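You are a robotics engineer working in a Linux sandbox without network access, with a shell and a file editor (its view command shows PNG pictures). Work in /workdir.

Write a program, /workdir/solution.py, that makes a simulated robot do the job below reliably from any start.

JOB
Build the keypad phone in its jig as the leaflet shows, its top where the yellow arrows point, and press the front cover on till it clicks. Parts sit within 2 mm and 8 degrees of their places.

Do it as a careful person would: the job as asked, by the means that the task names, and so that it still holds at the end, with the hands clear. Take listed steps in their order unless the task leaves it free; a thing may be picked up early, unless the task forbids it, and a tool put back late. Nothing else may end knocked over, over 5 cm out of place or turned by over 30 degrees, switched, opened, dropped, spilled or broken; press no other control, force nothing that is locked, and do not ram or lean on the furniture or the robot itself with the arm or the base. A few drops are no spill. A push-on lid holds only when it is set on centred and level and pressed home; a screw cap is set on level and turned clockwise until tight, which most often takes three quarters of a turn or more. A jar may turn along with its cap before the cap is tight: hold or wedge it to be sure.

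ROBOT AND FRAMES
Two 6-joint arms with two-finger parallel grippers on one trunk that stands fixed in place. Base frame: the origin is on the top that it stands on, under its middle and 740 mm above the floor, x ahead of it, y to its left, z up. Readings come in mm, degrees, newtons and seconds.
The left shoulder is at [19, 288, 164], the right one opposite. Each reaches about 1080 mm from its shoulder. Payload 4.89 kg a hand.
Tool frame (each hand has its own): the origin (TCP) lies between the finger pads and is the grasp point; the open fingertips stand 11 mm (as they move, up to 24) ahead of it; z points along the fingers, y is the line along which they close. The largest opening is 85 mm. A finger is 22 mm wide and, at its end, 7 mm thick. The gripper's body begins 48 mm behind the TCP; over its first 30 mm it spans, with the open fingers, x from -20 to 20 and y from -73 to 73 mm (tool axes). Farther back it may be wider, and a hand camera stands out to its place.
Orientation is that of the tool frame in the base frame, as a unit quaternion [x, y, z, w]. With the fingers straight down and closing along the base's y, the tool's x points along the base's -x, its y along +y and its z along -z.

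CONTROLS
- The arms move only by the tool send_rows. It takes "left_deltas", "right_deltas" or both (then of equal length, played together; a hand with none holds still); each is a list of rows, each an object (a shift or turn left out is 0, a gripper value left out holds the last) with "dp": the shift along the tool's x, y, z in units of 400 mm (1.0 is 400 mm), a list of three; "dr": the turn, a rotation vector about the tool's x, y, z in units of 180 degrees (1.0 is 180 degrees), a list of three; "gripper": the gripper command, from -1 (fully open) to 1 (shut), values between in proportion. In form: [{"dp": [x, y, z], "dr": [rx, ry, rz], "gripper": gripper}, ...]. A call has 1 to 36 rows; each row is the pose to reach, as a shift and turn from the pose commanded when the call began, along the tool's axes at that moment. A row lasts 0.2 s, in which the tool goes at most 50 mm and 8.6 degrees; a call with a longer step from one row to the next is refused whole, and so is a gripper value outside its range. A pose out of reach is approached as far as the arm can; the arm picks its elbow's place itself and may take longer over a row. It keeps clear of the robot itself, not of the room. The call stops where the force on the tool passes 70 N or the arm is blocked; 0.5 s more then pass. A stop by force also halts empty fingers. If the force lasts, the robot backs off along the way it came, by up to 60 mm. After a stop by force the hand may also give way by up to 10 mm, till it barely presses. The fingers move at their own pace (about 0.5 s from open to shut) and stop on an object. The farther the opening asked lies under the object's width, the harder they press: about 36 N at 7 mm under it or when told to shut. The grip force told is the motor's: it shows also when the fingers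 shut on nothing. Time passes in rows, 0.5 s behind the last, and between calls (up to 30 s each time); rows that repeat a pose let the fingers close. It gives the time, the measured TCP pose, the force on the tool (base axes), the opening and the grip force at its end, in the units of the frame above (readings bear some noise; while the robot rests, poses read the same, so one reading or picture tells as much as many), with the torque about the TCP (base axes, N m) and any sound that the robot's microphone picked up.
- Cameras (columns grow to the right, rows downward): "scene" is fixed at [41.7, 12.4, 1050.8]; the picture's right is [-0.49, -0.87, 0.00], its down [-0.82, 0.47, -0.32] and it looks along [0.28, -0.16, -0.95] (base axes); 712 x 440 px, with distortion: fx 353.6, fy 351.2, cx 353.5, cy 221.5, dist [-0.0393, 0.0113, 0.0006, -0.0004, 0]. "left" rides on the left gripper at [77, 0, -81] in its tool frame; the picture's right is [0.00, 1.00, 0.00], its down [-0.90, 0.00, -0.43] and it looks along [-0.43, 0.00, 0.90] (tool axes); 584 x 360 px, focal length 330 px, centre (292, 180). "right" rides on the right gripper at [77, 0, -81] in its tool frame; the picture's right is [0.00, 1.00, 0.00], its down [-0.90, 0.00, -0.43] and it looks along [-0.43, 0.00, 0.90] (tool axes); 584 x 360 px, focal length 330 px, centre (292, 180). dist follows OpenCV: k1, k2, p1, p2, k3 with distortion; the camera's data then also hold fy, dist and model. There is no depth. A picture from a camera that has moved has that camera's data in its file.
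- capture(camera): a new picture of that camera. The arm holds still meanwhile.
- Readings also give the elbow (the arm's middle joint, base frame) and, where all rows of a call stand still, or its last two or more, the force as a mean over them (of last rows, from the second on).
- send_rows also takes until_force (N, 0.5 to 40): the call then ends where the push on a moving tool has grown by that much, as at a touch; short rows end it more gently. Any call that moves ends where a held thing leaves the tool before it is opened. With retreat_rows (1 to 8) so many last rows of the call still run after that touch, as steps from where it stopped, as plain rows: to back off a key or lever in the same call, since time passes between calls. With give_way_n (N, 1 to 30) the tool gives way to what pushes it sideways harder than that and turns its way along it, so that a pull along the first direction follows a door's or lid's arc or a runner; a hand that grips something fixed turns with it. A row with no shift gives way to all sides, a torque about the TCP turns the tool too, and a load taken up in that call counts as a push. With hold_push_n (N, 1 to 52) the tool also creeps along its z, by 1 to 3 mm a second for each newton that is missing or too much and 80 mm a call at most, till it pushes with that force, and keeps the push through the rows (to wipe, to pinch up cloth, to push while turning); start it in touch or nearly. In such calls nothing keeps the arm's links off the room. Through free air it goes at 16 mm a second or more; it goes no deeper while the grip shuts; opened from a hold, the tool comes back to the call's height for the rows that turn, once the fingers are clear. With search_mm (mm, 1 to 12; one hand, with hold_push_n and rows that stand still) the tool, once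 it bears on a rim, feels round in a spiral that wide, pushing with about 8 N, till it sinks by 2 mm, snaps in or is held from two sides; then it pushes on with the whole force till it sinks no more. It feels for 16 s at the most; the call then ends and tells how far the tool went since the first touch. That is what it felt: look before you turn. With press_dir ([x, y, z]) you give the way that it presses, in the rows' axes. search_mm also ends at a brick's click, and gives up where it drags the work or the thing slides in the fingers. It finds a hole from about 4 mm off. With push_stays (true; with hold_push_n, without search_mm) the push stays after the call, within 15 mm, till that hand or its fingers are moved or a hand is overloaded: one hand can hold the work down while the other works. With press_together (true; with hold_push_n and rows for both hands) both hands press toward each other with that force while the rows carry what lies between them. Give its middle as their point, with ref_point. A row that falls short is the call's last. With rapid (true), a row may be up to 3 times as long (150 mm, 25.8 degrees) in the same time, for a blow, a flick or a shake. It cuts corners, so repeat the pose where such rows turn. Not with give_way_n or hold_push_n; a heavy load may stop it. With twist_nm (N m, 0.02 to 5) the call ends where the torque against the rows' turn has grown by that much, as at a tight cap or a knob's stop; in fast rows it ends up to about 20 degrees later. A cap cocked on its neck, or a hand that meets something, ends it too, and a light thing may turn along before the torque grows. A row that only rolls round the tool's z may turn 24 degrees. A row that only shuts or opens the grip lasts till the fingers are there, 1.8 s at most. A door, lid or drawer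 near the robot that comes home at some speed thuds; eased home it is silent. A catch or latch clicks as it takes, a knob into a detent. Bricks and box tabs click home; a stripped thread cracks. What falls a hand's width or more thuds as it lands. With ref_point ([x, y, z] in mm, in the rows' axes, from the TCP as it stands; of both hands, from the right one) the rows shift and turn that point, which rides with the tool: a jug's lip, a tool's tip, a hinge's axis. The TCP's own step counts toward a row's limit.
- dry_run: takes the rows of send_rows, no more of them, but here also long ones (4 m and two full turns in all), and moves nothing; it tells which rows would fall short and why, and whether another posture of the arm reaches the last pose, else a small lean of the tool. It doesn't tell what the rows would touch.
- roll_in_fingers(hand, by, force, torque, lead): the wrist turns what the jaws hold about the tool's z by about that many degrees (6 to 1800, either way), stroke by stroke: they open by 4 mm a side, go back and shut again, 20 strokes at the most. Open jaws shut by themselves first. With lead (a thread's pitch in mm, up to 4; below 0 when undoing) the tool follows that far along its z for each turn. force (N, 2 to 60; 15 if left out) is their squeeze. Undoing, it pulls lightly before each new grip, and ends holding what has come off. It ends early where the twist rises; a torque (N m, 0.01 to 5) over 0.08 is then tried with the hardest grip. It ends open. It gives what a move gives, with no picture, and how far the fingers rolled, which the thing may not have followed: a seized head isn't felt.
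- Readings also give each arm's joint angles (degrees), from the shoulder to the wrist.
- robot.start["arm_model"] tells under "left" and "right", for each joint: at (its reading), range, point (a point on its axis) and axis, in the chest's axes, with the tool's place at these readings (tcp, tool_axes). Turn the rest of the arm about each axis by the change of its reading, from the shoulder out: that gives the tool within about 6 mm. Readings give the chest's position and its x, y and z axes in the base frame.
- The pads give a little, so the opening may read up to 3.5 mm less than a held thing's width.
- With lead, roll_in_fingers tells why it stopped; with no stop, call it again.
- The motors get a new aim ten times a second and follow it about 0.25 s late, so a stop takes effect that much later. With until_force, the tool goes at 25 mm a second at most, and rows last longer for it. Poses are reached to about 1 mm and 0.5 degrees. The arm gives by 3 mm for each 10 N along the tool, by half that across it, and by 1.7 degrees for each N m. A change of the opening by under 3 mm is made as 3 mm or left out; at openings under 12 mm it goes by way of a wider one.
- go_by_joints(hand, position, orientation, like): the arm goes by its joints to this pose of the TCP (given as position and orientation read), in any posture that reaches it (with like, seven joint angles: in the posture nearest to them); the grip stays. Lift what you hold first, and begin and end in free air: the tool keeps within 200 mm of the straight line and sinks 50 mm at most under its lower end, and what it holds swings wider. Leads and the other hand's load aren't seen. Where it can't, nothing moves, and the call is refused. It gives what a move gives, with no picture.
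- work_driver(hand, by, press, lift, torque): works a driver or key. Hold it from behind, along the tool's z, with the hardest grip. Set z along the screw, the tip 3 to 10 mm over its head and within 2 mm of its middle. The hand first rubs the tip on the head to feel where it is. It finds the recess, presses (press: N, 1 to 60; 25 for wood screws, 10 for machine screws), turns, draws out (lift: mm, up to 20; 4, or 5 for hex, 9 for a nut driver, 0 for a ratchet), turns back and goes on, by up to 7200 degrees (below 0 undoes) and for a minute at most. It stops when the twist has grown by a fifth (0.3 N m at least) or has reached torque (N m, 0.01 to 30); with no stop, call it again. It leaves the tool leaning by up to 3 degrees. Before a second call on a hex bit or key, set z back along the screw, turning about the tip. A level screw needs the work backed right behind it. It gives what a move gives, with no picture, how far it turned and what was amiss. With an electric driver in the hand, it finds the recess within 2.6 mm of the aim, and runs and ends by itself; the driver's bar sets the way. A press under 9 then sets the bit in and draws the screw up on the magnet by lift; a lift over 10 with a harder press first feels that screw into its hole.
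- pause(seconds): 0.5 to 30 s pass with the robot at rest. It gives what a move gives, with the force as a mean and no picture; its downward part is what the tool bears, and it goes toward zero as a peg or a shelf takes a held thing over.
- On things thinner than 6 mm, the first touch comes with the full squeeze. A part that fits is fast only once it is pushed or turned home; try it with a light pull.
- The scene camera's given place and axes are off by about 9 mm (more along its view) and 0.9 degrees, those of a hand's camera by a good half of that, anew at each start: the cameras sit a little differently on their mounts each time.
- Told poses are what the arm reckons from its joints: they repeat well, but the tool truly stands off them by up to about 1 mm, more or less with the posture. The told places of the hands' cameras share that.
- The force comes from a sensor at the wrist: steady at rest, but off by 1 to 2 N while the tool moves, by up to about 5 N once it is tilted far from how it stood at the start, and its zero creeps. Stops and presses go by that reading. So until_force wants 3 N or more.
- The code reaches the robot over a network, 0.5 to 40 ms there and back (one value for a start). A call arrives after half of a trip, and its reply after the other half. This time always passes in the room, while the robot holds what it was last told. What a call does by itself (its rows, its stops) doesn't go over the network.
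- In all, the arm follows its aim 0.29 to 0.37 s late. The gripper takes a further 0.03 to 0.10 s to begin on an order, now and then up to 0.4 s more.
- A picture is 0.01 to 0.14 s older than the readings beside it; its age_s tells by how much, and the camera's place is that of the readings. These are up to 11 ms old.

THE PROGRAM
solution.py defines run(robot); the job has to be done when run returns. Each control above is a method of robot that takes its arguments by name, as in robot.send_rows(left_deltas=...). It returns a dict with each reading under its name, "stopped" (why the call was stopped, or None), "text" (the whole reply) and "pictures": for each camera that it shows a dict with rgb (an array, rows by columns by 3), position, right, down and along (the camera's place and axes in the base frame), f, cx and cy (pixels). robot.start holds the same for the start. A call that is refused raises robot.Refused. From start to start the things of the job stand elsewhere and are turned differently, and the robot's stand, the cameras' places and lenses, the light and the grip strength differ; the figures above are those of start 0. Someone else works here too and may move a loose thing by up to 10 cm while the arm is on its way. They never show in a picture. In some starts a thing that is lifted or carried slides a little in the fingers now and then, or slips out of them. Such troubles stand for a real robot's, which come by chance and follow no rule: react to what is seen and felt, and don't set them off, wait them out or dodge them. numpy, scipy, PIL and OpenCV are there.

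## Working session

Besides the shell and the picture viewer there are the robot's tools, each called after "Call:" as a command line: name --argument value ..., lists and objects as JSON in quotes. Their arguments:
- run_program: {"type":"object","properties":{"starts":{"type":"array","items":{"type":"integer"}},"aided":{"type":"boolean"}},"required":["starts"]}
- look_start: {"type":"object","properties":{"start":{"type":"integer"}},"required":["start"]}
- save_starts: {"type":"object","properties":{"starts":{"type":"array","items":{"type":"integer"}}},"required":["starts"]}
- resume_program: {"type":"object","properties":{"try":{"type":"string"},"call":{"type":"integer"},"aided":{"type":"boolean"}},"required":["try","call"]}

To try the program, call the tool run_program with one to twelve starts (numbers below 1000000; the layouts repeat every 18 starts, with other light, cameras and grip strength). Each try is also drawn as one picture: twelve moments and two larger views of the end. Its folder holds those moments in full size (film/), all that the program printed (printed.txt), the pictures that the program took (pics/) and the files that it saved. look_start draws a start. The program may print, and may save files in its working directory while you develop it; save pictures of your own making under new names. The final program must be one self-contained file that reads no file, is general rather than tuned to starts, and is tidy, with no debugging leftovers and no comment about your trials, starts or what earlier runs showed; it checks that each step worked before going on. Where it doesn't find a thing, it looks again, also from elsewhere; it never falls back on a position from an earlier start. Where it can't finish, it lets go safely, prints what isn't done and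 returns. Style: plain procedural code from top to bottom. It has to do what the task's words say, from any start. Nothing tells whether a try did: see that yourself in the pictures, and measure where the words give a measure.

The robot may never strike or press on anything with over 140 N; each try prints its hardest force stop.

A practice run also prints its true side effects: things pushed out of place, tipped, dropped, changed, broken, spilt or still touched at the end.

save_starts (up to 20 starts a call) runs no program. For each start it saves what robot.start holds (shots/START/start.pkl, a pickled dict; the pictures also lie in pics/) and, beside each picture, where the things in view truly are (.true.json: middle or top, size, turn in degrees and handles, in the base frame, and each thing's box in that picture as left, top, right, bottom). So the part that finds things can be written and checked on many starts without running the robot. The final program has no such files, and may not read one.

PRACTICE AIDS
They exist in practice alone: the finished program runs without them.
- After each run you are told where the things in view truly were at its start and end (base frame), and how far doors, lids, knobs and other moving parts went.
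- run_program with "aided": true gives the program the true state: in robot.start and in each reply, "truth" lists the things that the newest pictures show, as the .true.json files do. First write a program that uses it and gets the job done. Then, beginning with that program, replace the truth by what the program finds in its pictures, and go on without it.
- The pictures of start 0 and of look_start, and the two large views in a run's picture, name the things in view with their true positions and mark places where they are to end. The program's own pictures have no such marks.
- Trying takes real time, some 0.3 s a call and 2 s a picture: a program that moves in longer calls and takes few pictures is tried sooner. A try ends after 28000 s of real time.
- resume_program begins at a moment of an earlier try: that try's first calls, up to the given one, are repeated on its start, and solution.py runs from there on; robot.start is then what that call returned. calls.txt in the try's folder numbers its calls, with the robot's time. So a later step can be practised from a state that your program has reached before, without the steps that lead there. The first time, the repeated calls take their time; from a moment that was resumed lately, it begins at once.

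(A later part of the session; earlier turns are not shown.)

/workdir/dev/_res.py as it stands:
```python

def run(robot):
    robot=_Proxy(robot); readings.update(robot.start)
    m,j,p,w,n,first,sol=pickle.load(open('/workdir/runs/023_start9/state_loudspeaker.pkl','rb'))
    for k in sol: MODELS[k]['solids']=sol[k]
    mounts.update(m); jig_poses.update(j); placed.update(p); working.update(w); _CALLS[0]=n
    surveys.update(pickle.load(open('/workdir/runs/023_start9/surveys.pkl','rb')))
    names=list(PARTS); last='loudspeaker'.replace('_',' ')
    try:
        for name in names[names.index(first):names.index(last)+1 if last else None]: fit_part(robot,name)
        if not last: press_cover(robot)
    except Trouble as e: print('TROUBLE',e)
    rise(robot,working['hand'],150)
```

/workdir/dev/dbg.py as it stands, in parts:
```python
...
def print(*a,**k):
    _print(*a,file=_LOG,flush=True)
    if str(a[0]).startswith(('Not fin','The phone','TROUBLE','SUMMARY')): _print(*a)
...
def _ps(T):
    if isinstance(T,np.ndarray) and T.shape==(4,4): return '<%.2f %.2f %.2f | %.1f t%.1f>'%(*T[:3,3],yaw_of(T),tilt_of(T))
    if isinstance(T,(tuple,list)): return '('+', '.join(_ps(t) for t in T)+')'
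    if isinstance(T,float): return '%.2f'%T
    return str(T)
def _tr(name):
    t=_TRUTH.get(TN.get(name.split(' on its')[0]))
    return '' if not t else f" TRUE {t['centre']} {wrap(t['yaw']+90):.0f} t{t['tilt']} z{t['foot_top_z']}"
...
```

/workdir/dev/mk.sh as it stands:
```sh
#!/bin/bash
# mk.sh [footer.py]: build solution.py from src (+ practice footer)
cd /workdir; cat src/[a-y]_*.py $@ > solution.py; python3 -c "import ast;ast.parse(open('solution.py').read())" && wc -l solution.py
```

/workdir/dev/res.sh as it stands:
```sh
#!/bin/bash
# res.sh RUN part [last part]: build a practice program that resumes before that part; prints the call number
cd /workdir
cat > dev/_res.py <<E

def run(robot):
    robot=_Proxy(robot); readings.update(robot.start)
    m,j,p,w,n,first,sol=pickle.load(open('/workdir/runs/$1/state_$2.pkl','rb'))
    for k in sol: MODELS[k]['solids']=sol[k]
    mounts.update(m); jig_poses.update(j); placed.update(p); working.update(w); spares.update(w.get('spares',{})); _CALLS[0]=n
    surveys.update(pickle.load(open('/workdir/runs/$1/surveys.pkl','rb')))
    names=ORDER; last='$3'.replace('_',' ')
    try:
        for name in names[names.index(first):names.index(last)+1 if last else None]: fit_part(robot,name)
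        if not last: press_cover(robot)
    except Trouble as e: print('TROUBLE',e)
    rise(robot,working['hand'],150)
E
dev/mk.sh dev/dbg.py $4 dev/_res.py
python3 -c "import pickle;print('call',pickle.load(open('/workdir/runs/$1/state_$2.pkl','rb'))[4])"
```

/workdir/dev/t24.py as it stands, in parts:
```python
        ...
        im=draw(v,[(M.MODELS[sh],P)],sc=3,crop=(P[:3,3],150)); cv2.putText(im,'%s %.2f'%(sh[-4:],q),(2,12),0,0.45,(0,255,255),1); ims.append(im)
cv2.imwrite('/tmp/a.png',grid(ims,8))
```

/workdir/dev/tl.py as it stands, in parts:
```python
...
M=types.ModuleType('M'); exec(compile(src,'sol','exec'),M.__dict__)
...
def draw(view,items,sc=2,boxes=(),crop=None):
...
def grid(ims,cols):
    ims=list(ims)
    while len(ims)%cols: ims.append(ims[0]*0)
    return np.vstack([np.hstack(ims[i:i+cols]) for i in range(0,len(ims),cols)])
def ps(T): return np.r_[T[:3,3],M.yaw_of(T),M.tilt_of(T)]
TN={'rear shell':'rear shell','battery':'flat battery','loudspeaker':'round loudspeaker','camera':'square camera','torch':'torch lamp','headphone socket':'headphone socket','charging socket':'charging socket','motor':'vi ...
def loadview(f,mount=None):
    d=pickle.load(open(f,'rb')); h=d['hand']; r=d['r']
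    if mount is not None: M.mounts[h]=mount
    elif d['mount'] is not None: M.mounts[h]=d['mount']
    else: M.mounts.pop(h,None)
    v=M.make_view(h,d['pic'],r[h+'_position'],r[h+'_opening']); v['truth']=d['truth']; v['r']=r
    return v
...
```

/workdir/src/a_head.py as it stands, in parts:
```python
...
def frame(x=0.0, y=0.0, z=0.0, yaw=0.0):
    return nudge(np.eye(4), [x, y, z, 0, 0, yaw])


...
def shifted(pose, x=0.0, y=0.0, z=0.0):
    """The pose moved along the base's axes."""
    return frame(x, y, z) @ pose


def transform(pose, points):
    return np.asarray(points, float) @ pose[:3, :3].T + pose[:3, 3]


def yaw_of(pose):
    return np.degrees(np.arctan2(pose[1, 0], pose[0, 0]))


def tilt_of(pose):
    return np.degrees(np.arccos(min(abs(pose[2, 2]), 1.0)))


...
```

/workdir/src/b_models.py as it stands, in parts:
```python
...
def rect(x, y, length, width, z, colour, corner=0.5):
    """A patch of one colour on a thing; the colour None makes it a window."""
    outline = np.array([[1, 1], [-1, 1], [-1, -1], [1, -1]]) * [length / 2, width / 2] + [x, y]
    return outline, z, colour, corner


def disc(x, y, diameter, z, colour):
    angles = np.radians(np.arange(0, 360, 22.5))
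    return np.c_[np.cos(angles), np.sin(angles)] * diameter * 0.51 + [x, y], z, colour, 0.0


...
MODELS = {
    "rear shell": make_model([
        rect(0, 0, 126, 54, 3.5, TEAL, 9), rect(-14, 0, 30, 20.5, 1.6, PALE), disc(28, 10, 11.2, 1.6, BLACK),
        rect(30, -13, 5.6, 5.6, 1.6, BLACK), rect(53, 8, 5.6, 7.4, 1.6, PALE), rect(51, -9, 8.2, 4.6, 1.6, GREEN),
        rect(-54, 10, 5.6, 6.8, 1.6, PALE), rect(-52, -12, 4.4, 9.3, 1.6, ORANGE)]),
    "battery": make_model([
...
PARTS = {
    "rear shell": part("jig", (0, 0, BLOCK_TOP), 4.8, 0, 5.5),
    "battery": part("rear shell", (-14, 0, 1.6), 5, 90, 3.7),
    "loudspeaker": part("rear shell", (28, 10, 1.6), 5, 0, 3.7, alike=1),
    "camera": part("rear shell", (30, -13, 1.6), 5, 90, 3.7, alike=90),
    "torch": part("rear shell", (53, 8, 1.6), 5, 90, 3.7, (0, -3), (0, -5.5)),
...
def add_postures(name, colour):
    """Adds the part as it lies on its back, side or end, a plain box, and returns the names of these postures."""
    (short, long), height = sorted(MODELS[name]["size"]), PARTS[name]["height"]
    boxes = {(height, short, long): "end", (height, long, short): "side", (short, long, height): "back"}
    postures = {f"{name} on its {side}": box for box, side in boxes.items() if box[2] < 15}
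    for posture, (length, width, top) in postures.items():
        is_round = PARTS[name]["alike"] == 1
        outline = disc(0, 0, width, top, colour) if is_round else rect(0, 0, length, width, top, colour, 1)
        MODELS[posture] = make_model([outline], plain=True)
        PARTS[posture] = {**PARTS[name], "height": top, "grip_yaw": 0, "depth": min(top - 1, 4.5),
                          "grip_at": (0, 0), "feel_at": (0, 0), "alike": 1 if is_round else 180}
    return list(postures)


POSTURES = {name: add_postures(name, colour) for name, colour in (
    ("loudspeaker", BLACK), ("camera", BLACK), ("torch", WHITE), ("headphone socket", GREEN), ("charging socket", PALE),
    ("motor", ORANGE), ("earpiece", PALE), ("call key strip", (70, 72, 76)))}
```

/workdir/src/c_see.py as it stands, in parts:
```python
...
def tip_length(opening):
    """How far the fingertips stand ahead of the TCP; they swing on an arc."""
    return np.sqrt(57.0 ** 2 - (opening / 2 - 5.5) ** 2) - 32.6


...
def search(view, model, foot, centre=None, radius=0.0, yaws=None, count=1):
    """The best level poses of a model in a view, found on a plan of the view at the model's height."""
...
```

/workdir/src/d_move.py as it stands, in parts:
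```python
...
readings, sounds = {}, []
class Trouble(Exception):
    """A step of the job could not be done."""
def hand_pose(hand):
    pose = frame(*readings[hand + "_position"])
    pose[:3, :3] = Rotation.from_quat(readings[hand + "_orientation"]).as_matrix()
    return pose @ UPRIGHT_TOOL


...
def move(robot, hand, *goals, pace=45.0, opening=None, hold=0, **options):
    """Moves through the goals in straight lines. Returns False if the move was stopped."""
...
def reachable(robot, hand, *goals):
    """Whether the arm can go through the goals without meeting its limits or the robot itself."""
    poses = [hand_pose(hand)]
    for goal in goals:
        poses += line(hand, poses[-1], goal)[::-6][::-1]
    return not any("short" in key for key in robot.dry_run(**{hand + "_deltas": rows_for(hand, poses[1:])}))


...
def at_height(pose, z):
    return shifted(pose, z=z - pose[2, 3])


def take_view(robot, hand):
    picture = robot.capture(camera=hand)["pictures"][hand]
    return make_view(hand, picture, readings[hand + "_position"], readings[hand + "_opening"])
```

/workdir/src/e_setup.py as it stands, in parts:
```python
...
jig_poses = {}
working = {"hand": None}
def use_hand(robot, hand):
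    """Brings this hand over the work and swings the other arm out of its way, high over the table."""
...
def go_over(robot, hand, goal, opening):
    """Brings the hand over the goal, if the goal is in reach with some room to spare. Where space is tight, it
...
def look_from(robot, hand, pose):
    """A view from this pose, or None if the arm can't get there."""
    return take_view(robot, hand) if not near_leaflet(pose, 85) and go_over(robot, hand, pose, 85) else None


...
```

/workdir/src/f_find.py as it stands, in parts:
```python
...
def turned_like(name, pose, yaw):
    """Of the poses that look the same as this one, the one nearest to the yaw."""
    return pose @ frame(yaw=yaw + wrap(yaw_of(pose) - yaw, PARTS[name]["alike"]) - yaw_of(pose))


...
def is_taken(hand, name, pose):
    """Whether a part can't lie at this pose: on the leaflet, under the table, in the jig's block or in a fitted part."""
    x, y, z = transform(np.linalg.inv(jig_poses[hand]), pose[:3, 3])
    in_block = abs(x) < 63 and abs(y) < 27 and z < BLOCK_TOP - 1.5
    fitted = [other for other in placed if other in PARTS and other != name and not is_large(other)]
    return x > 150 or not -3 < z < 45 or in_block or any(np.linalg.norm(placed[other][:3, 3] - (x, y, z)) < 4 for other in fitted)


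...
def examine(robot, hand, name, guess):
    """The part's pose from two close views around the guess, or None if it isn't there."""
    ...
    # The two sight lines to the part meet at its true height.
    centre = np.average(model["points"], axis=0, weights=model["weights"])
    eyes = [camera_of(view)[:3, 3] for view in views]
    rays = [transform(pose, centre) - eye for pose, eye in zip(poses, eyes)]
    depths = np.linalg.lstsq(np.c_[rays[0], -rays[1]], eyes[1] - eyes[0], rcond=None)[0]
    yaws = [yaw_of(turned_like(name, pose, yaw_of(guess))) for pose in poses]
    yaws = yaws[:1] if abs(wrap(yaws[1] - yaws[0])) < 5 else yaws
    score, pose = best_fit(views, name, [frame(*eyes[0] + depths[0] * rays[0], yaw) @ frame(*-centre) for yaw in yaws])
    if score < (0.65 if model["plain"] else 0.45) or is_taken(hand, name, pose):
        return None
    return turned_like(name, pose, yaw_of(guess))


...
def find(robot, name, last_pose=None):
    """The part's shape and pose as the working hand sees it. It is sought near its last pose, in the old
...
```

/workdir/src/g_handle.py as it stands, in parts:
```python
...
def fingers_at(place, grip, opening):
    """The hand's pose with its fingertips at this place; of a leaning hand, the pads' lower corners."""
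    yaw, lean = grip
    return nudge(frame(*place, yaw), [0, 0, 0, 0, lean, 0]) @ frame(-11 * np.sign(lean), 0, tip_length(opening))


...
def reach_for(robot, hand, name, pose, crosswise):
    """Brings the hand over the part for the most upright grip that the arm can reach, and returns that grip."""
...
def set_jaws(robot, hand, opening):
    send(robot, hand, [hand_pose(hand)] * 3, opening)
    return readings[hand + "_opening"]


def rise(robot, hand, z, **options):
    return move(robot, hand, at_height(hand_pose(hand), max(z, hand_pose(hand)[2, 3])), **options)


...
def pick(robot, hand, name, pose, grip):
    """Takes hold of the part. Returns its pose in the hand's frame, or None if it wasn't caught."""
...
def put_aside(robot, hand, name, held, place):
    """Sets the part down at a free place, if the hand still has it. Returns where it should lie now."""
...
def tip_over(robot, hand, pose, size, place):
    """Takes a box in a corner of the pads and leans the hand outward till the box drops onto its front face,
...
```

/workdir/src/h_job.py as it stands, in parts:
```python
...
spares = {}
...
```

```bash
cd /workdir/dev && cat > t25.py <<'E'
from tl import *
import collections
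shapes=[s for n in M.POSTURES for s in M.POSTURES[n]]; print(len(shapes),[ (s,M.MODELS[s]['size'].round(1).tolist(),M.PARTS[s]['height']) for s in shapes])
bf=M.best_fit; last=[0]
def best_fit(*a):
    r=bf(*a); last[0]=r; return r
M.best_fit=best_fit; M.is_taken=lambda *a:False
for run in sys.argv[1:]:
    fs=sorted(glob.glob(f"/workdir/runs/{run}/v*_examine-*.pkl"))
    for a,b in zip(fs,fs[1:]):
        if int(b.split('/v')[1][:3])!=int(a.split('/v')[1][:3])+1 or a.split('examine')[1]!=b.split('examine')[1]: continue
        vs=[loadview(a),loadview(b)]
        if abs(np.linalg.norm((vs[0]['pose']-vs[1]['pose'])[:3,3])-70)>3: continue
        mid=(vs[0]['pose'][:3,3]+vs[1]['pose'][:3,3])/2
        for sh in shapes:
            it=iter(vs+[None]*20); M.look_from=lambda *a:next(it); last[0]=None
            M.camera_of_=M.camera_of
            g=M.frame(mid[0],mid[1],13 if mid[2]<72 else 24,M.yaw_of(vs[0]['pose']))
            r=M.examine(None,vs[0]['hand'],sh,g)
            if last[0] and last[0][0]>0.5: print(a.split('runs/')[1],sh,'%.2f'%last[0][0],ps(last[0][1]),flush=True)
E
(timeout 560 python3 t25.py 025_start2 025_start28 > /tmp/o1 &  timeout 560 python3 t25.py 025_start27 025_start33 > /tmp/o2; wait); cat /tmp/o1; tail -n +2 /tmp/o2
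```

```text
19 [('loudspeaker on its back', [18.7, 18.7], 5), ('camera on its side', [5.0, 10.0], np.float64(10.0)), ('camera on its back', [10.0, 10.0], 5), ('torch on its end', [5.0, 9.0], np.float64(12.0)), ('torch on its side', [5.0, 12.0], np.float64(9.0)), ('torch on its back', [9.0, 12.0], 5), ('headphone socket on its end', [5.0, 8.0], np.float64(14.0)), ('headphone socket on its side', [5.0, 14.0], np.float64(8.0)), ('headphone socket on its back', [8.0, 14.0], 5), ('charging socket on its end', [5.0, 9.0], np.float64(11.0)), ('charging socket on its side', [5.0, 11.0], np.float64(9.0)), ('charging socket on its back', [9.0, 11.0], 5), ('motor on its side', [5.0, 15.0], np.float64(7.0)), ('motor on its back', [7.0, 15.0], 5), ('earpiece on its end', [3.3, 7.0], np.float64(14.0)), ('earpiece on its side', [3.3, 14.0], np.float64(7.0)), ('earpiece on its back', [7.0, 14.0], 3.3), ('call key strip on its side', [6.3, 34.4], np.float64(9.0)), ('call key strip on its back', [9.0, 34.4], 6.3)]
025_start2/v031_examine-rear_shell.pkl camera on its back 0.66 [282.19  36.38   9.88 -38.63   0.  ]
025_start2/v047_examine-loudspeaker.pkl earpiece on its end 0.86 [282.77 218.83   4.09  64.11   0.  ]
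025_start2/v052_examine-loudspeaker.pkl charging socket on its end 0.52 [375.88 -91.28  10.52  -1.91   0.  ]
025_start2/v052_examine-loudspeaker.pkl earpiece on its end 0.66 [355.68 -89.96  15.72 -34.44  16.31]
025_start2/v055_examine-camera.pkl earpiece on its end 0.55 [286.11 168.15  -5.58  92.     9.58]
025_start2/v055_examine-camera.pkl earpiece on its side 0.65 [285.25 192.98 -22.38   0.21  10.76]
025_start2/v060_examine-camera.pkl headphone socket on its end 0.78 [ 372.16 -108.35    8.81   90.81    0.  ]
025_start2/v063_examine-torch.pkl torch on its side 0.55 [ 350.02   73.23    9.38 -178.73    0.  ]
025_start2/v063_examine-torch.pkl charging socket on its side 0.56 [ 348.8    75.32    9.34 -171.99   14.53]
025_start2/v066_examine-torch.pkl torch on its back 0.94 [371.35  70.68   4.64 155.07   0.  ]
025_start2/v066_examine-torch.pkl charging socket on its back 0.86 [371.54  71.11   4.56 155.41   0.  ]
025_start2/v071_examine-torch.pkl charging socket on its end 0.58 [345.72 171.12   7.59  -0.59  14.49]
025_start2/v074_examine-torch.pkl torch on its back 0.94 [371.38  70.43   5.06 155.29   0.  ]
025_start2/v074_examine-torch.pkl charging socket on its back 0.88 [371.62  70.99   4.84 155.21   0.  ]
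025_start2/v076_examine-torch.pkl torch on its end 0.57 [344.83 174.14   6.4    3.48   0.17]
025_start2/v087_examine-torch.pkl torch on its back 0.99 [371.41  70.55   4.48 -24.61   0.  ]
025_start2/v087_examine-torch.pkl charging socket on its back 0.94 [371.18  69.99   4.38 -23.71   0.  ]
025_start2/v089_examine-torch.pkl torch on its side 0.52 [344.74 174.17   9.19  -0.61   6.39]
025_start2/v089_examine-torch.pkl charging socket on its side 0.67 [ 344.78  174.66    9.65 -177.7     5.08]
025_start28/v031_examine-rear_shell.pkl camera on its back 0.51 [308.83 125.36   9.1  -39.71   0.  ]
025_start28/v045_examine-battery.pkl camera on its side 0.52 [ 331.37   -1.3    18.05 -179.63    0.  ]
025_start28/v048_examine-loudspeaker.pkl earpiece on its end 0.87 [328.65 306.57   4.38  53.77   0.  ]
025_start28/v053_examine-loudspeaker.pkl torch on its end 0.56 [372.97  11.63  12.71   1.27  15.6 ]
025_start28/v053_examine-loudspeaker.pkl headphone socket on its end 0.71 [370.95  -7.21   8.74 -89.62  10.23]
025_start28/v053_examine-loudspeaker.pkl charging socket on its end 0.54 [373.53   8.95  11.79   6.04   7.71]
025_start28/v054_examine-loudspeaker.pkl torch on its end 0.54 [375.8    8.19   9.36  -2.66   0.  ]
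025_start28/v054_examine-loudspeaker.pkl headphone socket on its end 0.81 [372.69  -8.84   9.06 -91.7    0.  ]
025_start28/v054_examine-loudspeaker.pkl charging socket on its end 0.61 [372.7   11.09  13.69  12.96  15.  ]
025_start28/v055_examine-loudspeaker.pkl torch on its end 0.56 [371.48   8.31  14.13   5.51   0.  ]
025_start28/v055_examine-loudspeaker.pkl headphone socket on its end 0.87 [371.66  -8.68   9.52 -91.05   0.  ]
025_start28/v055_examine-loudspeaker.pkl charging socket on its end 0.54 [375.56   8.25  10.51  -0.53   0.  ]
025_start28/v055_examine-loudspeaker.pkl earpiece on its end 0.67 [346.16   8.1   13.85  27.15   0.  ]
025_start28/v063_examine-camera.pkl headphone socket on its end 0.66 [373.19  -8.49   9.83  89.93   5.87]
025_start28/v063_examine-camera.pkl charging socket on its end 0.68 [374.56   5.98  12.43  -2.75  11.27]
025_start28/v071_examine-torch.pkl camera on its side 0.54 [387.76  -0.96  15.01   4.56   0.  ]
025_start28/v071_examine-torch.pkl headphone socket on its end 0.80 [373.24  -9.17  10.35  92.94   0.  ]
025_start28/v095_examine-motor.pkl charging socket on its end 0.74 [265.47   8.39  18.37 178.58   0.  ]
025_start28/v112_examine-display.pkl charging socket on its back 0.58 [325.03 -14.58  27.78   4.93  14.78]
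025_start28/v112_examine-display.pkl motor on its side 0.50 [331.02  -0.18  14.27  -0.36   0.  ]
025_start28/v123_examine-call_key_strip.pkl earpiece on its end 0.61 [ 201.81 -316.27    7.39    0.19    0.  ]
025_start28/v128_examine-call_key_strip.pkl torch on its back 0.58 [324.3  -12.35  30.    16.55  19.95]
025_start28/v128_examine-call_key_strip.pkl earpiece on its end 0.63 [310.18   0.48  25.57   1.93   0.  ]
025_start28/v143_examine-front_cover.pkl headphone socket on its back 0.64 [311.8   11.27  32.53  -2.56  25.83]
025_start28/v143_examine-front_cover.pkl earpiece on its end 0.61 [308.73   1.28  20.78   1.09  11.48]
025_start28/v143_examine-front_cover.pkl earpiece on its side 0.54 [323.05  -4.5   29.06 -10.22  13.68]
025_start27/v031_examine-rear_shell.pkl camera on its back 0.53 [123.27 133.44   8.95 -36.64   0.  ]
025_start27/v057_examine-loudspeaker.pkl earpiece on its end 0.86 [ 90.07 119.63   5.04  71.11   0.  ]
025_start27/v062_examine-loudspeaker.pkl headphone socket on its end 0.72 [272.87  -8.51   9.95  91.29   0.  ]
025_start27/v065_examine-camera.pkl earpiece on its end 0.56 [122.32 267.38  -7.52  88.43   3.55]
025_start33/v031_examine-rear_shell.pkl camera on its back 0.53 [284.2  118.16   9.78 -42.19   0.  ]
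025_start33/v036_examine-rear_shell.pkl camera on its back 0.53 [350.03 -39.57  18.61  43.99   0.  ]
025_start33/v047_examine-loudspeaker.pkl earpiece on its end 0.82 [267.2  299.57   4.02  61.89   0.  ]
025_start33/v052_examine-loudspeaker.pkl headphone socket on its end 0.73 [372.49 -59.26   9.92 -90.16   0.  ]
025_start33/v052_examine-loudspeaker.pkl earpiece on its end 0.74 [348.02 -42.75  14.97  54.49   0.  ]
025_start33/v060_examine-camera.pkl headphone socket on its end 0.67 [372.86 -60.17  10.68  90.8    0.  ]
025_start33/v068_examine-torch.pkl headphone socket on its end 0.69 [373.76 -59.39   9.15  88.5    0.  ]
025_start33/v071_examine-headphone_socket.pkl earpiece on its side 0.59 [340.87 208.8   -4.11 100.96  17.25]
025_start33/v076_examine-headphone_socket.pkl camera on its side 0.70 [389.13 -46.68  10.06   2.05   7.82]
025_start33/v089_examine-motor.pkl earpiece on its end 0.56 [ 328.01  309.4     5.3  -172.05    0.  ]
025_start33/v111_examine-display.pkl torch on its back 0.57 [323.73 -63.    31.    10.68  21.21]
025_start33/v127_examine-call_key_strip.pkl headphone socket on its back 0.66 [312.18 -37.81  31.65  -0.58  10.38]
025_start33/v127_examine-call_key_strip.pkl charging socket on its back 0.65 [326.8  -35.51  26.95 -10.89  15.57]
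025_start33/v142_examine-front_cover.pkl headphone socket on its back 0.58 [312.48 -39.89  34.13  -2.36  21.23]
025_start33/v142_examine-front_cover.pkl earpiece on its side 0.65 [320.71 -50.93  35.84   1.2    2.6 ]
```

```bash
cd /workdir && python3 - <<'E'
def sub(f,a,b):
    s=open('src/'+f).read(); assert s.count(a)==1,(f,a,s.count(a)); open('src/'+f,'w').write(s.replace(a,b))
sub('b_models.py','''    """Adds the part as it lies on its back, side or end, a plain box, and returns the names of these postures."""
    (short, long), height = sorted(MODELS[name]["size"]), PARTS[name]["height"]
    boxes = {(height, short, long): "end", (height, long, short): "side", (short, long, height): "back"}
    postures = {f"{name} on its {side}": box for box, side in boxes.items() if box[2] < 15}
    for posture, (length, width, top) in postures.items():
        is_round = PARTS[name]["alike"] == 1
        outline = disc(0, 0, width, top, colour) if is_round else rect(0, 0, length, width, top, colour, 1)
''','''    """Adds the part as it lies on its back or side, a plain box, and returns the names of these postures."""
    (short, long), height, is_round = sorted(MODELS[name]["size"]), PARTS[name]["height"], PARTS[name]["alike"] == 1
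    postures = {name + " on its back": (short, height)}
    if not is_round:
        postures[name + " on its side"] = height, short
    for posture, (length, top) in postures.items():
        outline = disc(0, 0, long / 1.02, top, colour) if is_round else rect(0, 0, length, long, top, colour, 1)
''')
sub('f_find.py','0.65 if model["plain"]','0.7 if model["plain"]')
sub('f_find.py','abs(x) < 63 and abs(y) < 27','abs(x) < 69 and abs(y) < 32')
E
cat > dev/flip.py <<'E'

_fit2=fit_part; _AWAY=[0]
def fit_part(robot,name):
    if name in POSTURES:
        bench=spares['rear shell']
        shape,pose=find(robot,name); hand=working['hand']
        held=pick(robot,hand,name,pose,reach_for(robot,hand,name,pose,False)); pose=put_aside(robot,hand,name,held,bench)
        use_hand(robot,'right'); pose=examine(robot,'right',name,pose)
        back=POSTURES[name][0]
        if MODELS[name]['size'][0]>MODELS[name]['size'][1]+.1: pose=pose@frame(yaw=90)
        pose=turned_like(back,at_height(pose,jig_poses['right'][2,3]+13),70); size=[*MODELS[back]['size'],PARTS[back]['height']]
        place=*bench[:2,3],pose[2,3]
        for k in range(2):
            pose,size=tip_over(robot,'right',pose,size,place),size[::-1]
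            _TAG[0]='flip%d-'%k+name.replace(' ','_')
            for a in (35,-35): look_from(robot,'right',frame(*place[:2],70,70)@frame(0,a))
            print('   FLIPPED',k,_ps(pose),_tr(name))
    _fit2(robot,name)
E
dev/res.sh 025_start31 loudspeaker "" dev/flip.py
```

```text
1289 solution.py
call 193
```

Call:
resume_program --try "runs/025_start31" --call 193 --aided true

```text
start 31: the program ran to its end; ended at 518 s after 236 calls; force stops 0; side effects: none; picture: runs/030_start31/film.png
truly, at the start (base frame, mm): rear shell middle [245.0, 34.0, 19.0], turned -64.0 degrees; flat battery middle [144.0, 174.0, 16.0], turned -64.0 degrees; round loudspeaker middle [192.0, 225.0, 16.0], turned -64.0 degrees; square camera middle [211.0, 184.0, 16.0], turned -64.0 degrees; torch lamp middle [311.0, 116.0, 16.0], turned -64.0 degrees; headphone socket middle [289.0, 161.0, 16.0], turned -64.0 degrees; charging socket middle [268.0, 206.0, 16.0], turned -64.0 degrees; vibration motor middle [246.0, 251.0, 16.0], turned -64.0 degrees; main board middle [210.0, 106.0, 14.0], turned -64.0 degrees; display middle [215.0, -354.0, 15.0], turned -80.0 degrees; earpiece middle [300.0, -401.0, 15.0], turned -80.0 degrees; call key strip middle [226.0, -415.0, 16.0], turned -80.0 degrees; number keypad middle [289.0, -340.0, 16.0], turned -80.0 degrees; front cover middle [302.0, -249.0, 10.0], turned 86.0 degrees; leaflet middle [576.0, -104.0, 133.0], turned -105.0 degrees; parts board middle [266.0, -326.0, 7.0], turned -80.0 degrees
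truly, at the end (base frame, mm): rear shell middle [322.0, -100.0, 28.0], turned -90.0 degrees; flat battery middle [308.0, -100.0, 26.0], turned -90.0 degrees; main board middle [210.0, 106.0, 14.0], turned -64.0 degrees; display middle [215.0, -354.0, 15.0], turned -80.0 degrees; earpiece middle [300.0, -401.0, 15.0], turned -80.0 degrees; call key strip middle [226.0, -415.0, 16.0], turned -80.0 degrees; number keypad middle [289.0, -340.0, 16.0], turned -80.0 degrees; front cover middle [302.0, -249.0, 10.0], turned 86.0 degrees; leaflet middle [576.0, -104.0, 133.0], turned -105.0 degrees; parts board middle [266.0, -326.0, 7.0], turned -80.0 degrees; parts board middle [229.0, 126.0, 7.0], turned -64.0 degrees
TROUBLE the loudspeaker was not found
```

```bash
cd /workdir && cut -c1-230 runs/030_start31/log.txt | head -40; cd dev; cat > t26.py <<'E'
from tl import *
import re
ims=[]
for f in sorted(glob.glob(sys.argv[1])):
    v=loadview(f); name=re.search(r'-(.*)\.pkl',f)[1].replace('_',' ').split(' on its')[0]
    t=[t for t in v['truth'] if t['name']==TN[name]]
    if not t: continue
    im=draw(v,[],sc=3,crop=(np.array(t[0]['centre']),int(sys.argv[2]))); cv2.putText(im,f.split('/')[-1][1:16],(2,12),0,0.45,(0,255,255),1); ims.append(im)
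cv2.imwrite('/tmp/a.png',grid(ims,int(sys.argv[3])))
E
python3 t26.py '/workdir/runs/030*/v*flip*' 280 4
```

```text
[199 v2] best_fit (0.98, <190.97 224.02 12.11 | 27.0 t0.0>) 
[199 v0] examine loudspeaker guess <190.89 222.82 13.00 | 26.5 t0.0> -> <190.97 224.02 12.11 | 26.0 t0.0>  TRUE [192.0, 225.0, 16.0] 26 t0 z[13.0, 18.0]
[201 v2] reach_for (0, 0) 
[204 v2] feel_top loudspeaker 0.15 F [0.5, -0.5, 0.4] TRUE [192.0, 225.0, 16.0] 26 t0 z[13.0, 18.0] 
      refine: hand-frame shift [-0.2   0.63] yaw -8.8 q 0.97
[217 v3] lower err [ 0.18 -0.21 -0.08] yaw -0.25 F [0.3, -0.5, 0.0] 
[219 v2] pick <0.03 0.00 -25.53 | 0.0 t0.2> opening 17.5 f 17.0  TRUE [192.0, 225.0, 16.0] 26 t1 z[13.0, 19.0]
[224 v3] set_down <242.20 34.30 50.30 | 25.0 t0.3> 
[230 v5] best_fit (0.98, <242.12 34.18 12.52 | 25.9 t0.0>) 
[230 v3] examine loudspeaker guess <242.15 34.40 13.00 | 25.0 t0.0> -> <242.12 34.18 12.52 | 24.9 t0.0>  TRUE [243.0, 35.0, 16.0] 25 t0 z[13.0, 18.0]
[239 v5] lower err [-0.43 -0.53 -0.1 ] yaw -0.29 F [0.3, -0.4, 0.3] 
[247 v5] set_down <250.00 50.40 49.90 | 70.1 t73.3> 
[247 v5] tip_over <244.31 33.33 12.20 | 70.0 t0.0> 
   FLIPPED 0 <244.31 33.33 12.20 | 70.0 t0.0>  TRUE [239.0, 19.0, 16.0] 25 t0 z[13.0, 18.0]
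[257 v7] lower err [-0.21  0.3  -0.2 ] yaw -0.11 F [0.3, -0.4, 1.1] 
[265 v7] set_down <248.40 42.90 46.40 | 70.0 t72.8> 
[265 v7] tip_over <244.31 33.33 12.20 | 70.0 t0.0> 
   FLIPPED 1 <244.31 33.33 12.20 | 70.0 t0.0>  TRUE [339.0, 27.0, 9.0] 175 t92 z[-1.0, 19.0]
[271] ----------- loudspeaker
[274 v9] look_at_support <0.22 -0.00 22.00 | 0.1 t0.0>  TRUE [339.0, 27.0, 9.0] 175 t92 z[-1.0, 19.0]
[281 v10] examine loudspeaker guess <190.89 222.82 13.00 | 26.5 t0.0> -> None  TRUE [339.0, 27.0, 9.0] 175 t92 z[-1.0, 19.0]
[292 v14] best_fit (0.27, <294.69 -340.55 16.80 | 63.2 t0.0>) 
[292 v12] examine loudspeaker guess <293.43 -327.54 13.00 | 25.6 t0.0> -> None  TRUE [339.0, 27.0, 9.0] 175 t92 z[-1.0, 19.0]
[299 v14] examine loudspeaker guess <283.31 -345.61 13.00 | 26.1 t0.0> -> None  TRUE [339.0, 27.0, 9.0] 175 t92 z[-1.0, 19.0]
[321 v16] survey ('right', 6) 
[328 v22] examine loudspeaker guess <402.04 -52.47 3.00 | 26.1 t0.0> -> None  TRUE [339.0, 27.0, 9.0] 175 t92 z[-1.0, 19.0]
[360 v24] examine loudspeaker on its back guess <132.07 385.57 3.00 | 26.1 t0.0> -> None 
[383 v24] survey ('left', 6) 
[389 v32] best_fit (0.26, <294.47 -340.62 16.69 | 56.7 t0.0>) 
[389 v30] examine loudspeaker guess <283.48 -340.83 3.00 | 26.5 t0.0> -> None  TRUE [339.0, 27.0, 9.0] 175 t92 z[-1.0, 19.0]
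[395 v34] best_fit (0.23, <273.19 -343.89 14.40 | 23.7 t0.0>) 
[395 v32] examine loudspeaker guess <275.79 -354.13 3.00 | 26.1 t0.0> -> None  TRUE [339.0, 27.0, 9.0] 175 t92 z[-1.0, 19.0]
[401 v36] best_fit (0.32, <312.24 -323.01 -32.17 | 35.3 t0.0>) 
[401 v34] examine loudspeaker guess <293.66 -328.35 13.00 | 26.2 t0.0> -> None  TRUE [339.0, 27.0, 9.0] 175 t92 z[-1.0, 19.0]
[410 v36] look_around None  TRUE [339.0, 27.0, 9.0] 175 t92 z[-1.0, 19.0]
[419 v39] look_around None  TRUE [339.0, 27.0, 9.0] 175 t92 z[-1.0, 19.0]
[428 v42] look_around None  TRUE [339.0, 27.0, 9.0] 175 t92 z[-1.0, 19.0]
TROUBLE the loudspeaker was not found
```

View /tmp/a.png

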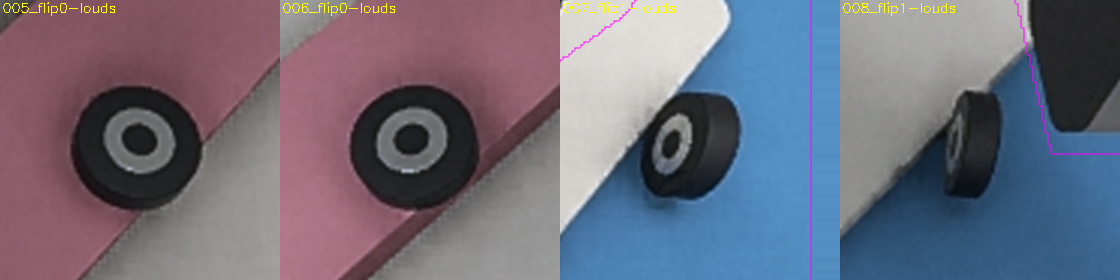

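```bash
cd /workdir && cat > dev/flip2.py <<'E'

_sd=set_down
def set_down(robot,hand):
    if tilt_of(hand_pose(hand))<50: return _sd(robot,hand)
    name=_NAME[0]; _TAG[0]='lean-'+name.replace(' ','_')
    take_view(robot,hand); print('   leaning',_ps(hand_pose(hand)),readings[hand+'_force'],readings[hand+'_opening'],_tr(name))
    move(robot, hand, at_height(hand_pose(hand), 15), pace=2, until_force=5)
    take_view(robot,hand); print('   stopped',_ps(hand_pose(hand)),readings[hand+'_force'],readings[hand+'_torque'],_tr(name),readings['stopped'])
    set_jaws(robot, hand, readings[hand + "_opening"] + 3.3)
    take_view(robot,hand); print('   opened',_ps(hand_pose(hand)),readings[hand+'_force'],_tr(name))
    rise(robot, hand, hand_pose(hand)[2, 3] + 12, pace=5)
_NAME=[0]
def fit_part(robot,name):
  for name in ('camera','loudspeaker'):
        _NAME[0]=name
        bench=spares['rear shell']
        shape,pose=find(robot,name); hand=working['hand']
        held=pick(robot,hand,name,pose,reach_for(robot,hand,name,pose,False)); pose=put_aside(robot,hand,name,held,bench)
        use_hand(robot,'right'); pose=examine(robot,'right',name,pose)
        back=POSTURES[name][0]
        pose=turned_like(back,at_height(pose,jig_poses['right'][2,3]+13),70); size=[*MODELS[back]['size'],PARTS[back]['height']]
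        place=*bench[:2,3],pose[2,3]
        for k in range(2 if name=='camera' else 1):
            pose,size=tip_over(robot,'right',pose,size,place),size[::-1]
        if name=='camera':
            back_pose=examine(robot,'right',back,pose)
            held=pick(robot,hand,back,back_pose,reach_for(robot,hand,back,back_pose,False)); put_aside(robot,hand,back,held,frame(200,-100))
  raise Trouble('probe')
E
dev/res.sh 025_start31 loudspeaker "" dev/flip2.py
```

```text
1299 solution.py
call 193
```

Call:
resume_program --try "runs/025_start31" --call 193 --aided true

```text
start 31: the program crashed; ended at 304 s after 62 calls; force stops 0; side effects: none; picture: runs/031_start31/film.png
truly, at the start (base frame, mm): rear shell middle [245.0, 34.0, 19.0], turned -64.0 degrees; flat battery middle [144.0, 174.0, 16.0], turned -64.0 degrees; round loudspeaker middle [192.0, 225.0, 16.0], turned -64.0 degrees; square camera middle [211.0, 184.0, 16.0], turned -64.0 degrees; torch lamp middle [311.0, 116.0, 16.0], turned -64.0 degrees; headphone socket middle [289.0, 161.0, 16.0], turned -64.0 degrees; charging socket middle [268.0, 206.0, 16.0], turned -64.0 degrees; vibration motor middle [246.0, 251.0, 16.0], turned -64.0 degrees; main board middle [210.0, 106.0, 14.0], turned -64.0 degrees; display middle [215.0, -354.0, 15.0], turned -80.0 degrees; earpiece middle [300.0, -401.0, 15.0], turned -80.0 degrees; call key strip middle [226.0, -415.0, 16.0], turned -80.0 degrees; number keypad middle [289.0, -340.0, 16.0], turned -80.0 degrees; front cover middle [302.0, -249.0, 10.0], turned 86.0 degrees; leaflet middle [576.0, -104.0, 133.0], turned -105.0 degrees; parts board middle [266.0, -326.0, 7.0], turned -80.0 degrees
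truly, at the end (base frame, mm): rear shell middle [322.0, -100.0, 28.0], turned -90.0 degrees; flat battery middle [308.0, -100.0, 26.0], turned -90.0 degrees; round loudspeaker middle [192.0, 225.0, 16.0], turned -64.0 degrees; square camera middle [249.0, 42.0, 16.0], turned -21.0 degrees; headphone socket middle [290.0, 161.0, 16.0], turned -67.0 degrees; charging socket middle [268.0, 206.0, 16.0], turned -64.0 degrees; vibration motor middle [246.0, 251.0, 16.0], turned -64.0 degrees; main board middle [210.0, 106.0, 14.0], turned -64.0 degrees; display middle [215.0, -354.0, 15.0], turned -80.0 degrees; call key strip middle [226.0, -415.0, 16.0], turned -80.0 degrees; number keypad middle [289.0, -340.0, 16.0], turned -80.0 degrees; front cover middle [302.0, -249.0, 10.0], turned 86.0 degrees; parts board middle [229.0, 126.0, 7.0], turned -64.0 degrees; leaflet middle [576.0, -104.0, 133.0], turned -105.0 degrees; parts board middle [266.0, -326.0, 7.0], turned -80.0 degrees
Traceback (most recent call last):
  File "solution.py", line 1296, in run
    for name in names[names.index(first):names.index(last)+1 if last else None]: fit_part(robot,name)
                                                                                 ~~~~~~~~^^^^^^^^^^^^
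  File "solution.py", line 1284, in fit_part
    back_pose=examine(robot,'right',back,pose)
  File "solution.py", line 1221, in g
    n0=_N[0]; r=f(*a,**k); _TAG[0]=old
                ~^^^^^^^^
  File "solution.py", line 716, in examine
    middle = frame(*guess[:2, 3], max(guess[2, 3] + part["height"] + 45, 68), yaw_of(guess) + part["grip_yaw"] + turn)
                    ~~~~~^^^^^^^
TypeError: 'NoneType' object is not subscriptable
```

```bash
cd /workdir && cut -c1-260 runs/031_start31/log.txt | grep -v "best_fit\|refine\|reach_for"; cd dev; python3 t26.py '/workdir/runs/031*/v*lean*' 330 3
```

```text
[199 v0] examine camera guess <210.71 183.66 13.00 | 20.9 t0.0> -> <210.22 183.60 12.03 | 26.3 t0.0>  TRUE [211.0, 184.0, 16.0] 26 t0 z[13.0, 18.0]
[204 v2] feel_top camera 0.14 F [0.5, -0.2, 0.4] TRUE [212.0, 184.0, 16.0] 26 t0 z[13.0, 18.0] 
[215 v3] lower err [ 0.31 -0.37  0.14] yaw -0.26 F [0.3, -0.4, -0.1] 
[217 v2] pick <0.38 -0.00 -25.84 | -90.0 t0.2> opening 9.9 f 27.8  TRUE [212.0, 184.0, 16.0] 26 t0 z[13.0, 18.0]
[222 v3] set_down <241.30 33.60 50.30 | 114.4 t0.2> 
[228 v3] examine camera guess <241.13 34.01 13.00 | 24.4 t0.0> -> <241.28 33.89 12.45 | 24.8 t0.0>  TRUE [242.0, 34.0, 16.0] 24 t0 z[13.0, 18.0]
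[233 v5] lower err [-0.04 -0.08  0.22] yaw 0.31 F [0.3, -0.5, 0.0] 
   leaning <250.40 50.30 44.90 | 70.2 t72.8> [-1.0, -2.1, -0.9] 9.9  TRUE [245.0, 32.0, 32.0] 70 t74 z[26.0, 37.0]
   stopped <250.70 50.20 37.90 | 70.6 t72.2> [-1.7, -3.5, 2.1] [0.33, -0.02, 0.01]  TRUE [245.0, 33.0, 24.0] 70 t73 z[19.0, 30.0] stopped in row 6 (right hand): the force on the tool changed by as much as was asked; the commanded pose now lies on the row's lin
   opened <250.60 50.10 38.30 | 70.5 t72.5> [-1.8, -3.1, 1.8]  TRUE [249.0, 42.0, 16.0] 69 t180 z[13.0, 18.0]
[244 v5] tip_over <244.31 33.33 12.20 | 70.0 t0.0> 
[251 v8] lower err [ 0.19 -0.2   0.12] yaw 0.05 F [0.3, -0.2, 0.2] 
[255 v8] tip_over None 
```

View /tmp/a.png

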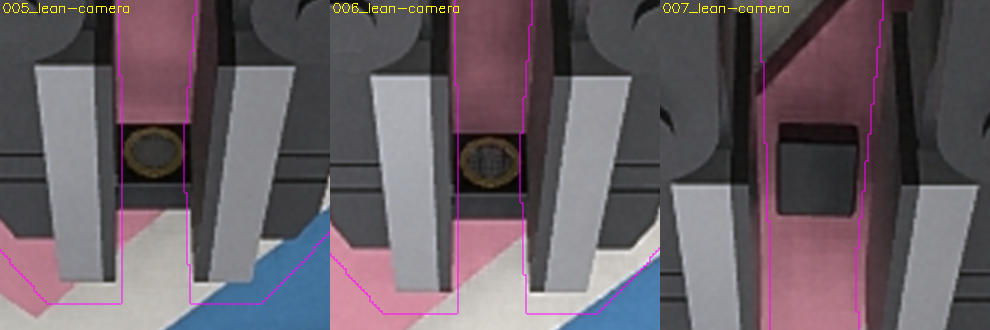

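```bash
cd /workdir && cat > dev/p10.py <<'E'

def fit_part(robot,name):
    hand='right'
    go_over(robot,hand,frame(175,-200,90,90),10)
    for lean in (60,66,70,73,76):
        g=fingers_at((175,-200,0),(90,lean),10)
        if not reachable(robot,hand,shifted(g,z=40),g): print('unreachable',lean); continue
        move(robot,hand,shifted(g,z=40),hold=3); f0=np.array(readings[hand+'_force']); t0=np.array(readings[hand+'_torque'])
        move(robot,hand,shifted(g,z=-6),pace=1.5,until_force=6)
        corner=transform(hand_pose(hand),[11,0,-tip_length(10)])
        print('SUMMARY',lean,_ps(hand_pose(hand)),'corner',corner-(0,0,jig_poses[hand][2,3]),np.array(readings[hand+'_force'])-f0,np.array(readings[hand+'_torque'])-t0)
        move(robot,hand,shifted(g,z=40))
    raise Trouble('probe')
E
dev/res.sh 025_start31 loudspeaker "" dev/p10.py
```

```text
1284 solution.py
call 193
```

Call:
resume_program --try "runs/025_start31" --call 193

```text
start 31: the program ran to its end; ended at 266 s after 23 calls; force stops 0; side effects: none; picture: runs/032_start31/film.png
truly, at the start (base frame, mm): rear shell middle [245.0, 34.0, 19.0], turned -64.0 degrees; flat battery middle [144.0, 174.0, 16.0], turned -64.0 degrees; round loudspeaker middle [192.0, 225.0, 16.0], turned -64.0 degrees; square camera middle [211.0, 184.0, 16.0], turned -64.0 degrees; torch lamp middle [311.0, 116.0, 16.0], turned -64.0 degrees; headphone socket middle [289.0, 161.0, 16.0], turned -64.0 degrees; charging socket middle [268.0, 206.0, 16.0], turned -64.0 degrees; vibration motor middle [246.0, 251.0, 16.0], turned -64.0 degrees; main board middle [210.0, 106.0, 14.0], turned -64.0 degrees; display middle [215.0, -354.0, 15.0], turned -80.0 degrees; earpiece middle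 [300.0, -401.0, 15.0], turned -80.0 degrees; call key strip middle [226.0, -415.0, 16.0], turned -80.0 degrees; number keypad middle [289.0, -340.0, 16.0], turned -80.0 degrees; front cover middle [302.0, -249.0, 10.0], turned 86.0 degrees; leaflet middle [576.0, -104.0, 133.0], turned -105.0 degrees; parts board middle [266.0, -326.0, 7.0], turned -80.0 degrees
truly, at the end (base frame, mm): rear shell middle [322.0, -100.0, 28.0], turned -90.0 degrees; flat battery middle [308.0, -100.0, 26.0], turned -90.0 degrees; round loudspeaker middle [192.0, 225.0, 16.0], turned -64.0 degrees; square camera middle [211.0, 184.0, 16.0], turned -64.0 degrees; torch lamp middle [311.0, 116.0, 16.0], turned -64.0 degrees; headphone socket middle [289.0, 161.0, 16.0], turned -64.0 degrees; charging socket middle [268.0, 206.0, 16.0], turned -64.0 degrees; vibration motor middle [246.0, 251.0, 16.0], turned -64.0 degrees; main board middle [210.0, 106.0, 14.0], turned -64.0 degrees; display middle [215.0, -354.0, 15.0], turned -80.0 degrees; earpiece middle [300.0, -401.0, 15.0], turned -80.0 degrees; call key strip middle [226.0, -415.0, 16.0], turned -80.0 degrees; number keypad middle [289.0, -340.0, 16.0], turned -80.0 degrees; front cover middle [302.0, -249.0, 10.0], turned 86.0 degrees; parts board middle [266.0, -326.0, 7.0], turned -80.0 degrees; parts board middle [229.0, 126.0, 7.0], turned -64.0 degrees
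SUMMARY 60 <174.30 -184.30 21.60 | 90.1 t60.0> corner [ 174.26 -199.94    0.68] [-0.6  0.4  0.8] [-0.03 -0.04  0.08]
SUMMARY 66 <175.50 -182.50 19.70 | 89.9 t65.9> corner [ 175.46 -200.27    0.49] [0.5 0.3 0.6] [-0.08  0.   -0.08]
SUMMARY 70 <175.20 -180.80 20.40 | 90.2 t69.7> corner [ 175.21 -199.86    2.41] [ 0.1 -0.3  0.7] [ 0.13  0.02 -0.01]
SUMMARY 73 <175.00 -180.60 25.40 | 90.2 t72.7> corner [ 175.01 -200.62    8.44] [ 0.2 -0.2  2.3] [ 0.21  0.07 -0.01]
SUMMARY 76 <175.30 -178.70 31.20 | 90.7 t76.0> corner [ 175.28 -199.72   15.44] [-0.1  0.5 -0.1] [-0.03 -0.02  0.03]
TROUBLE probe
```

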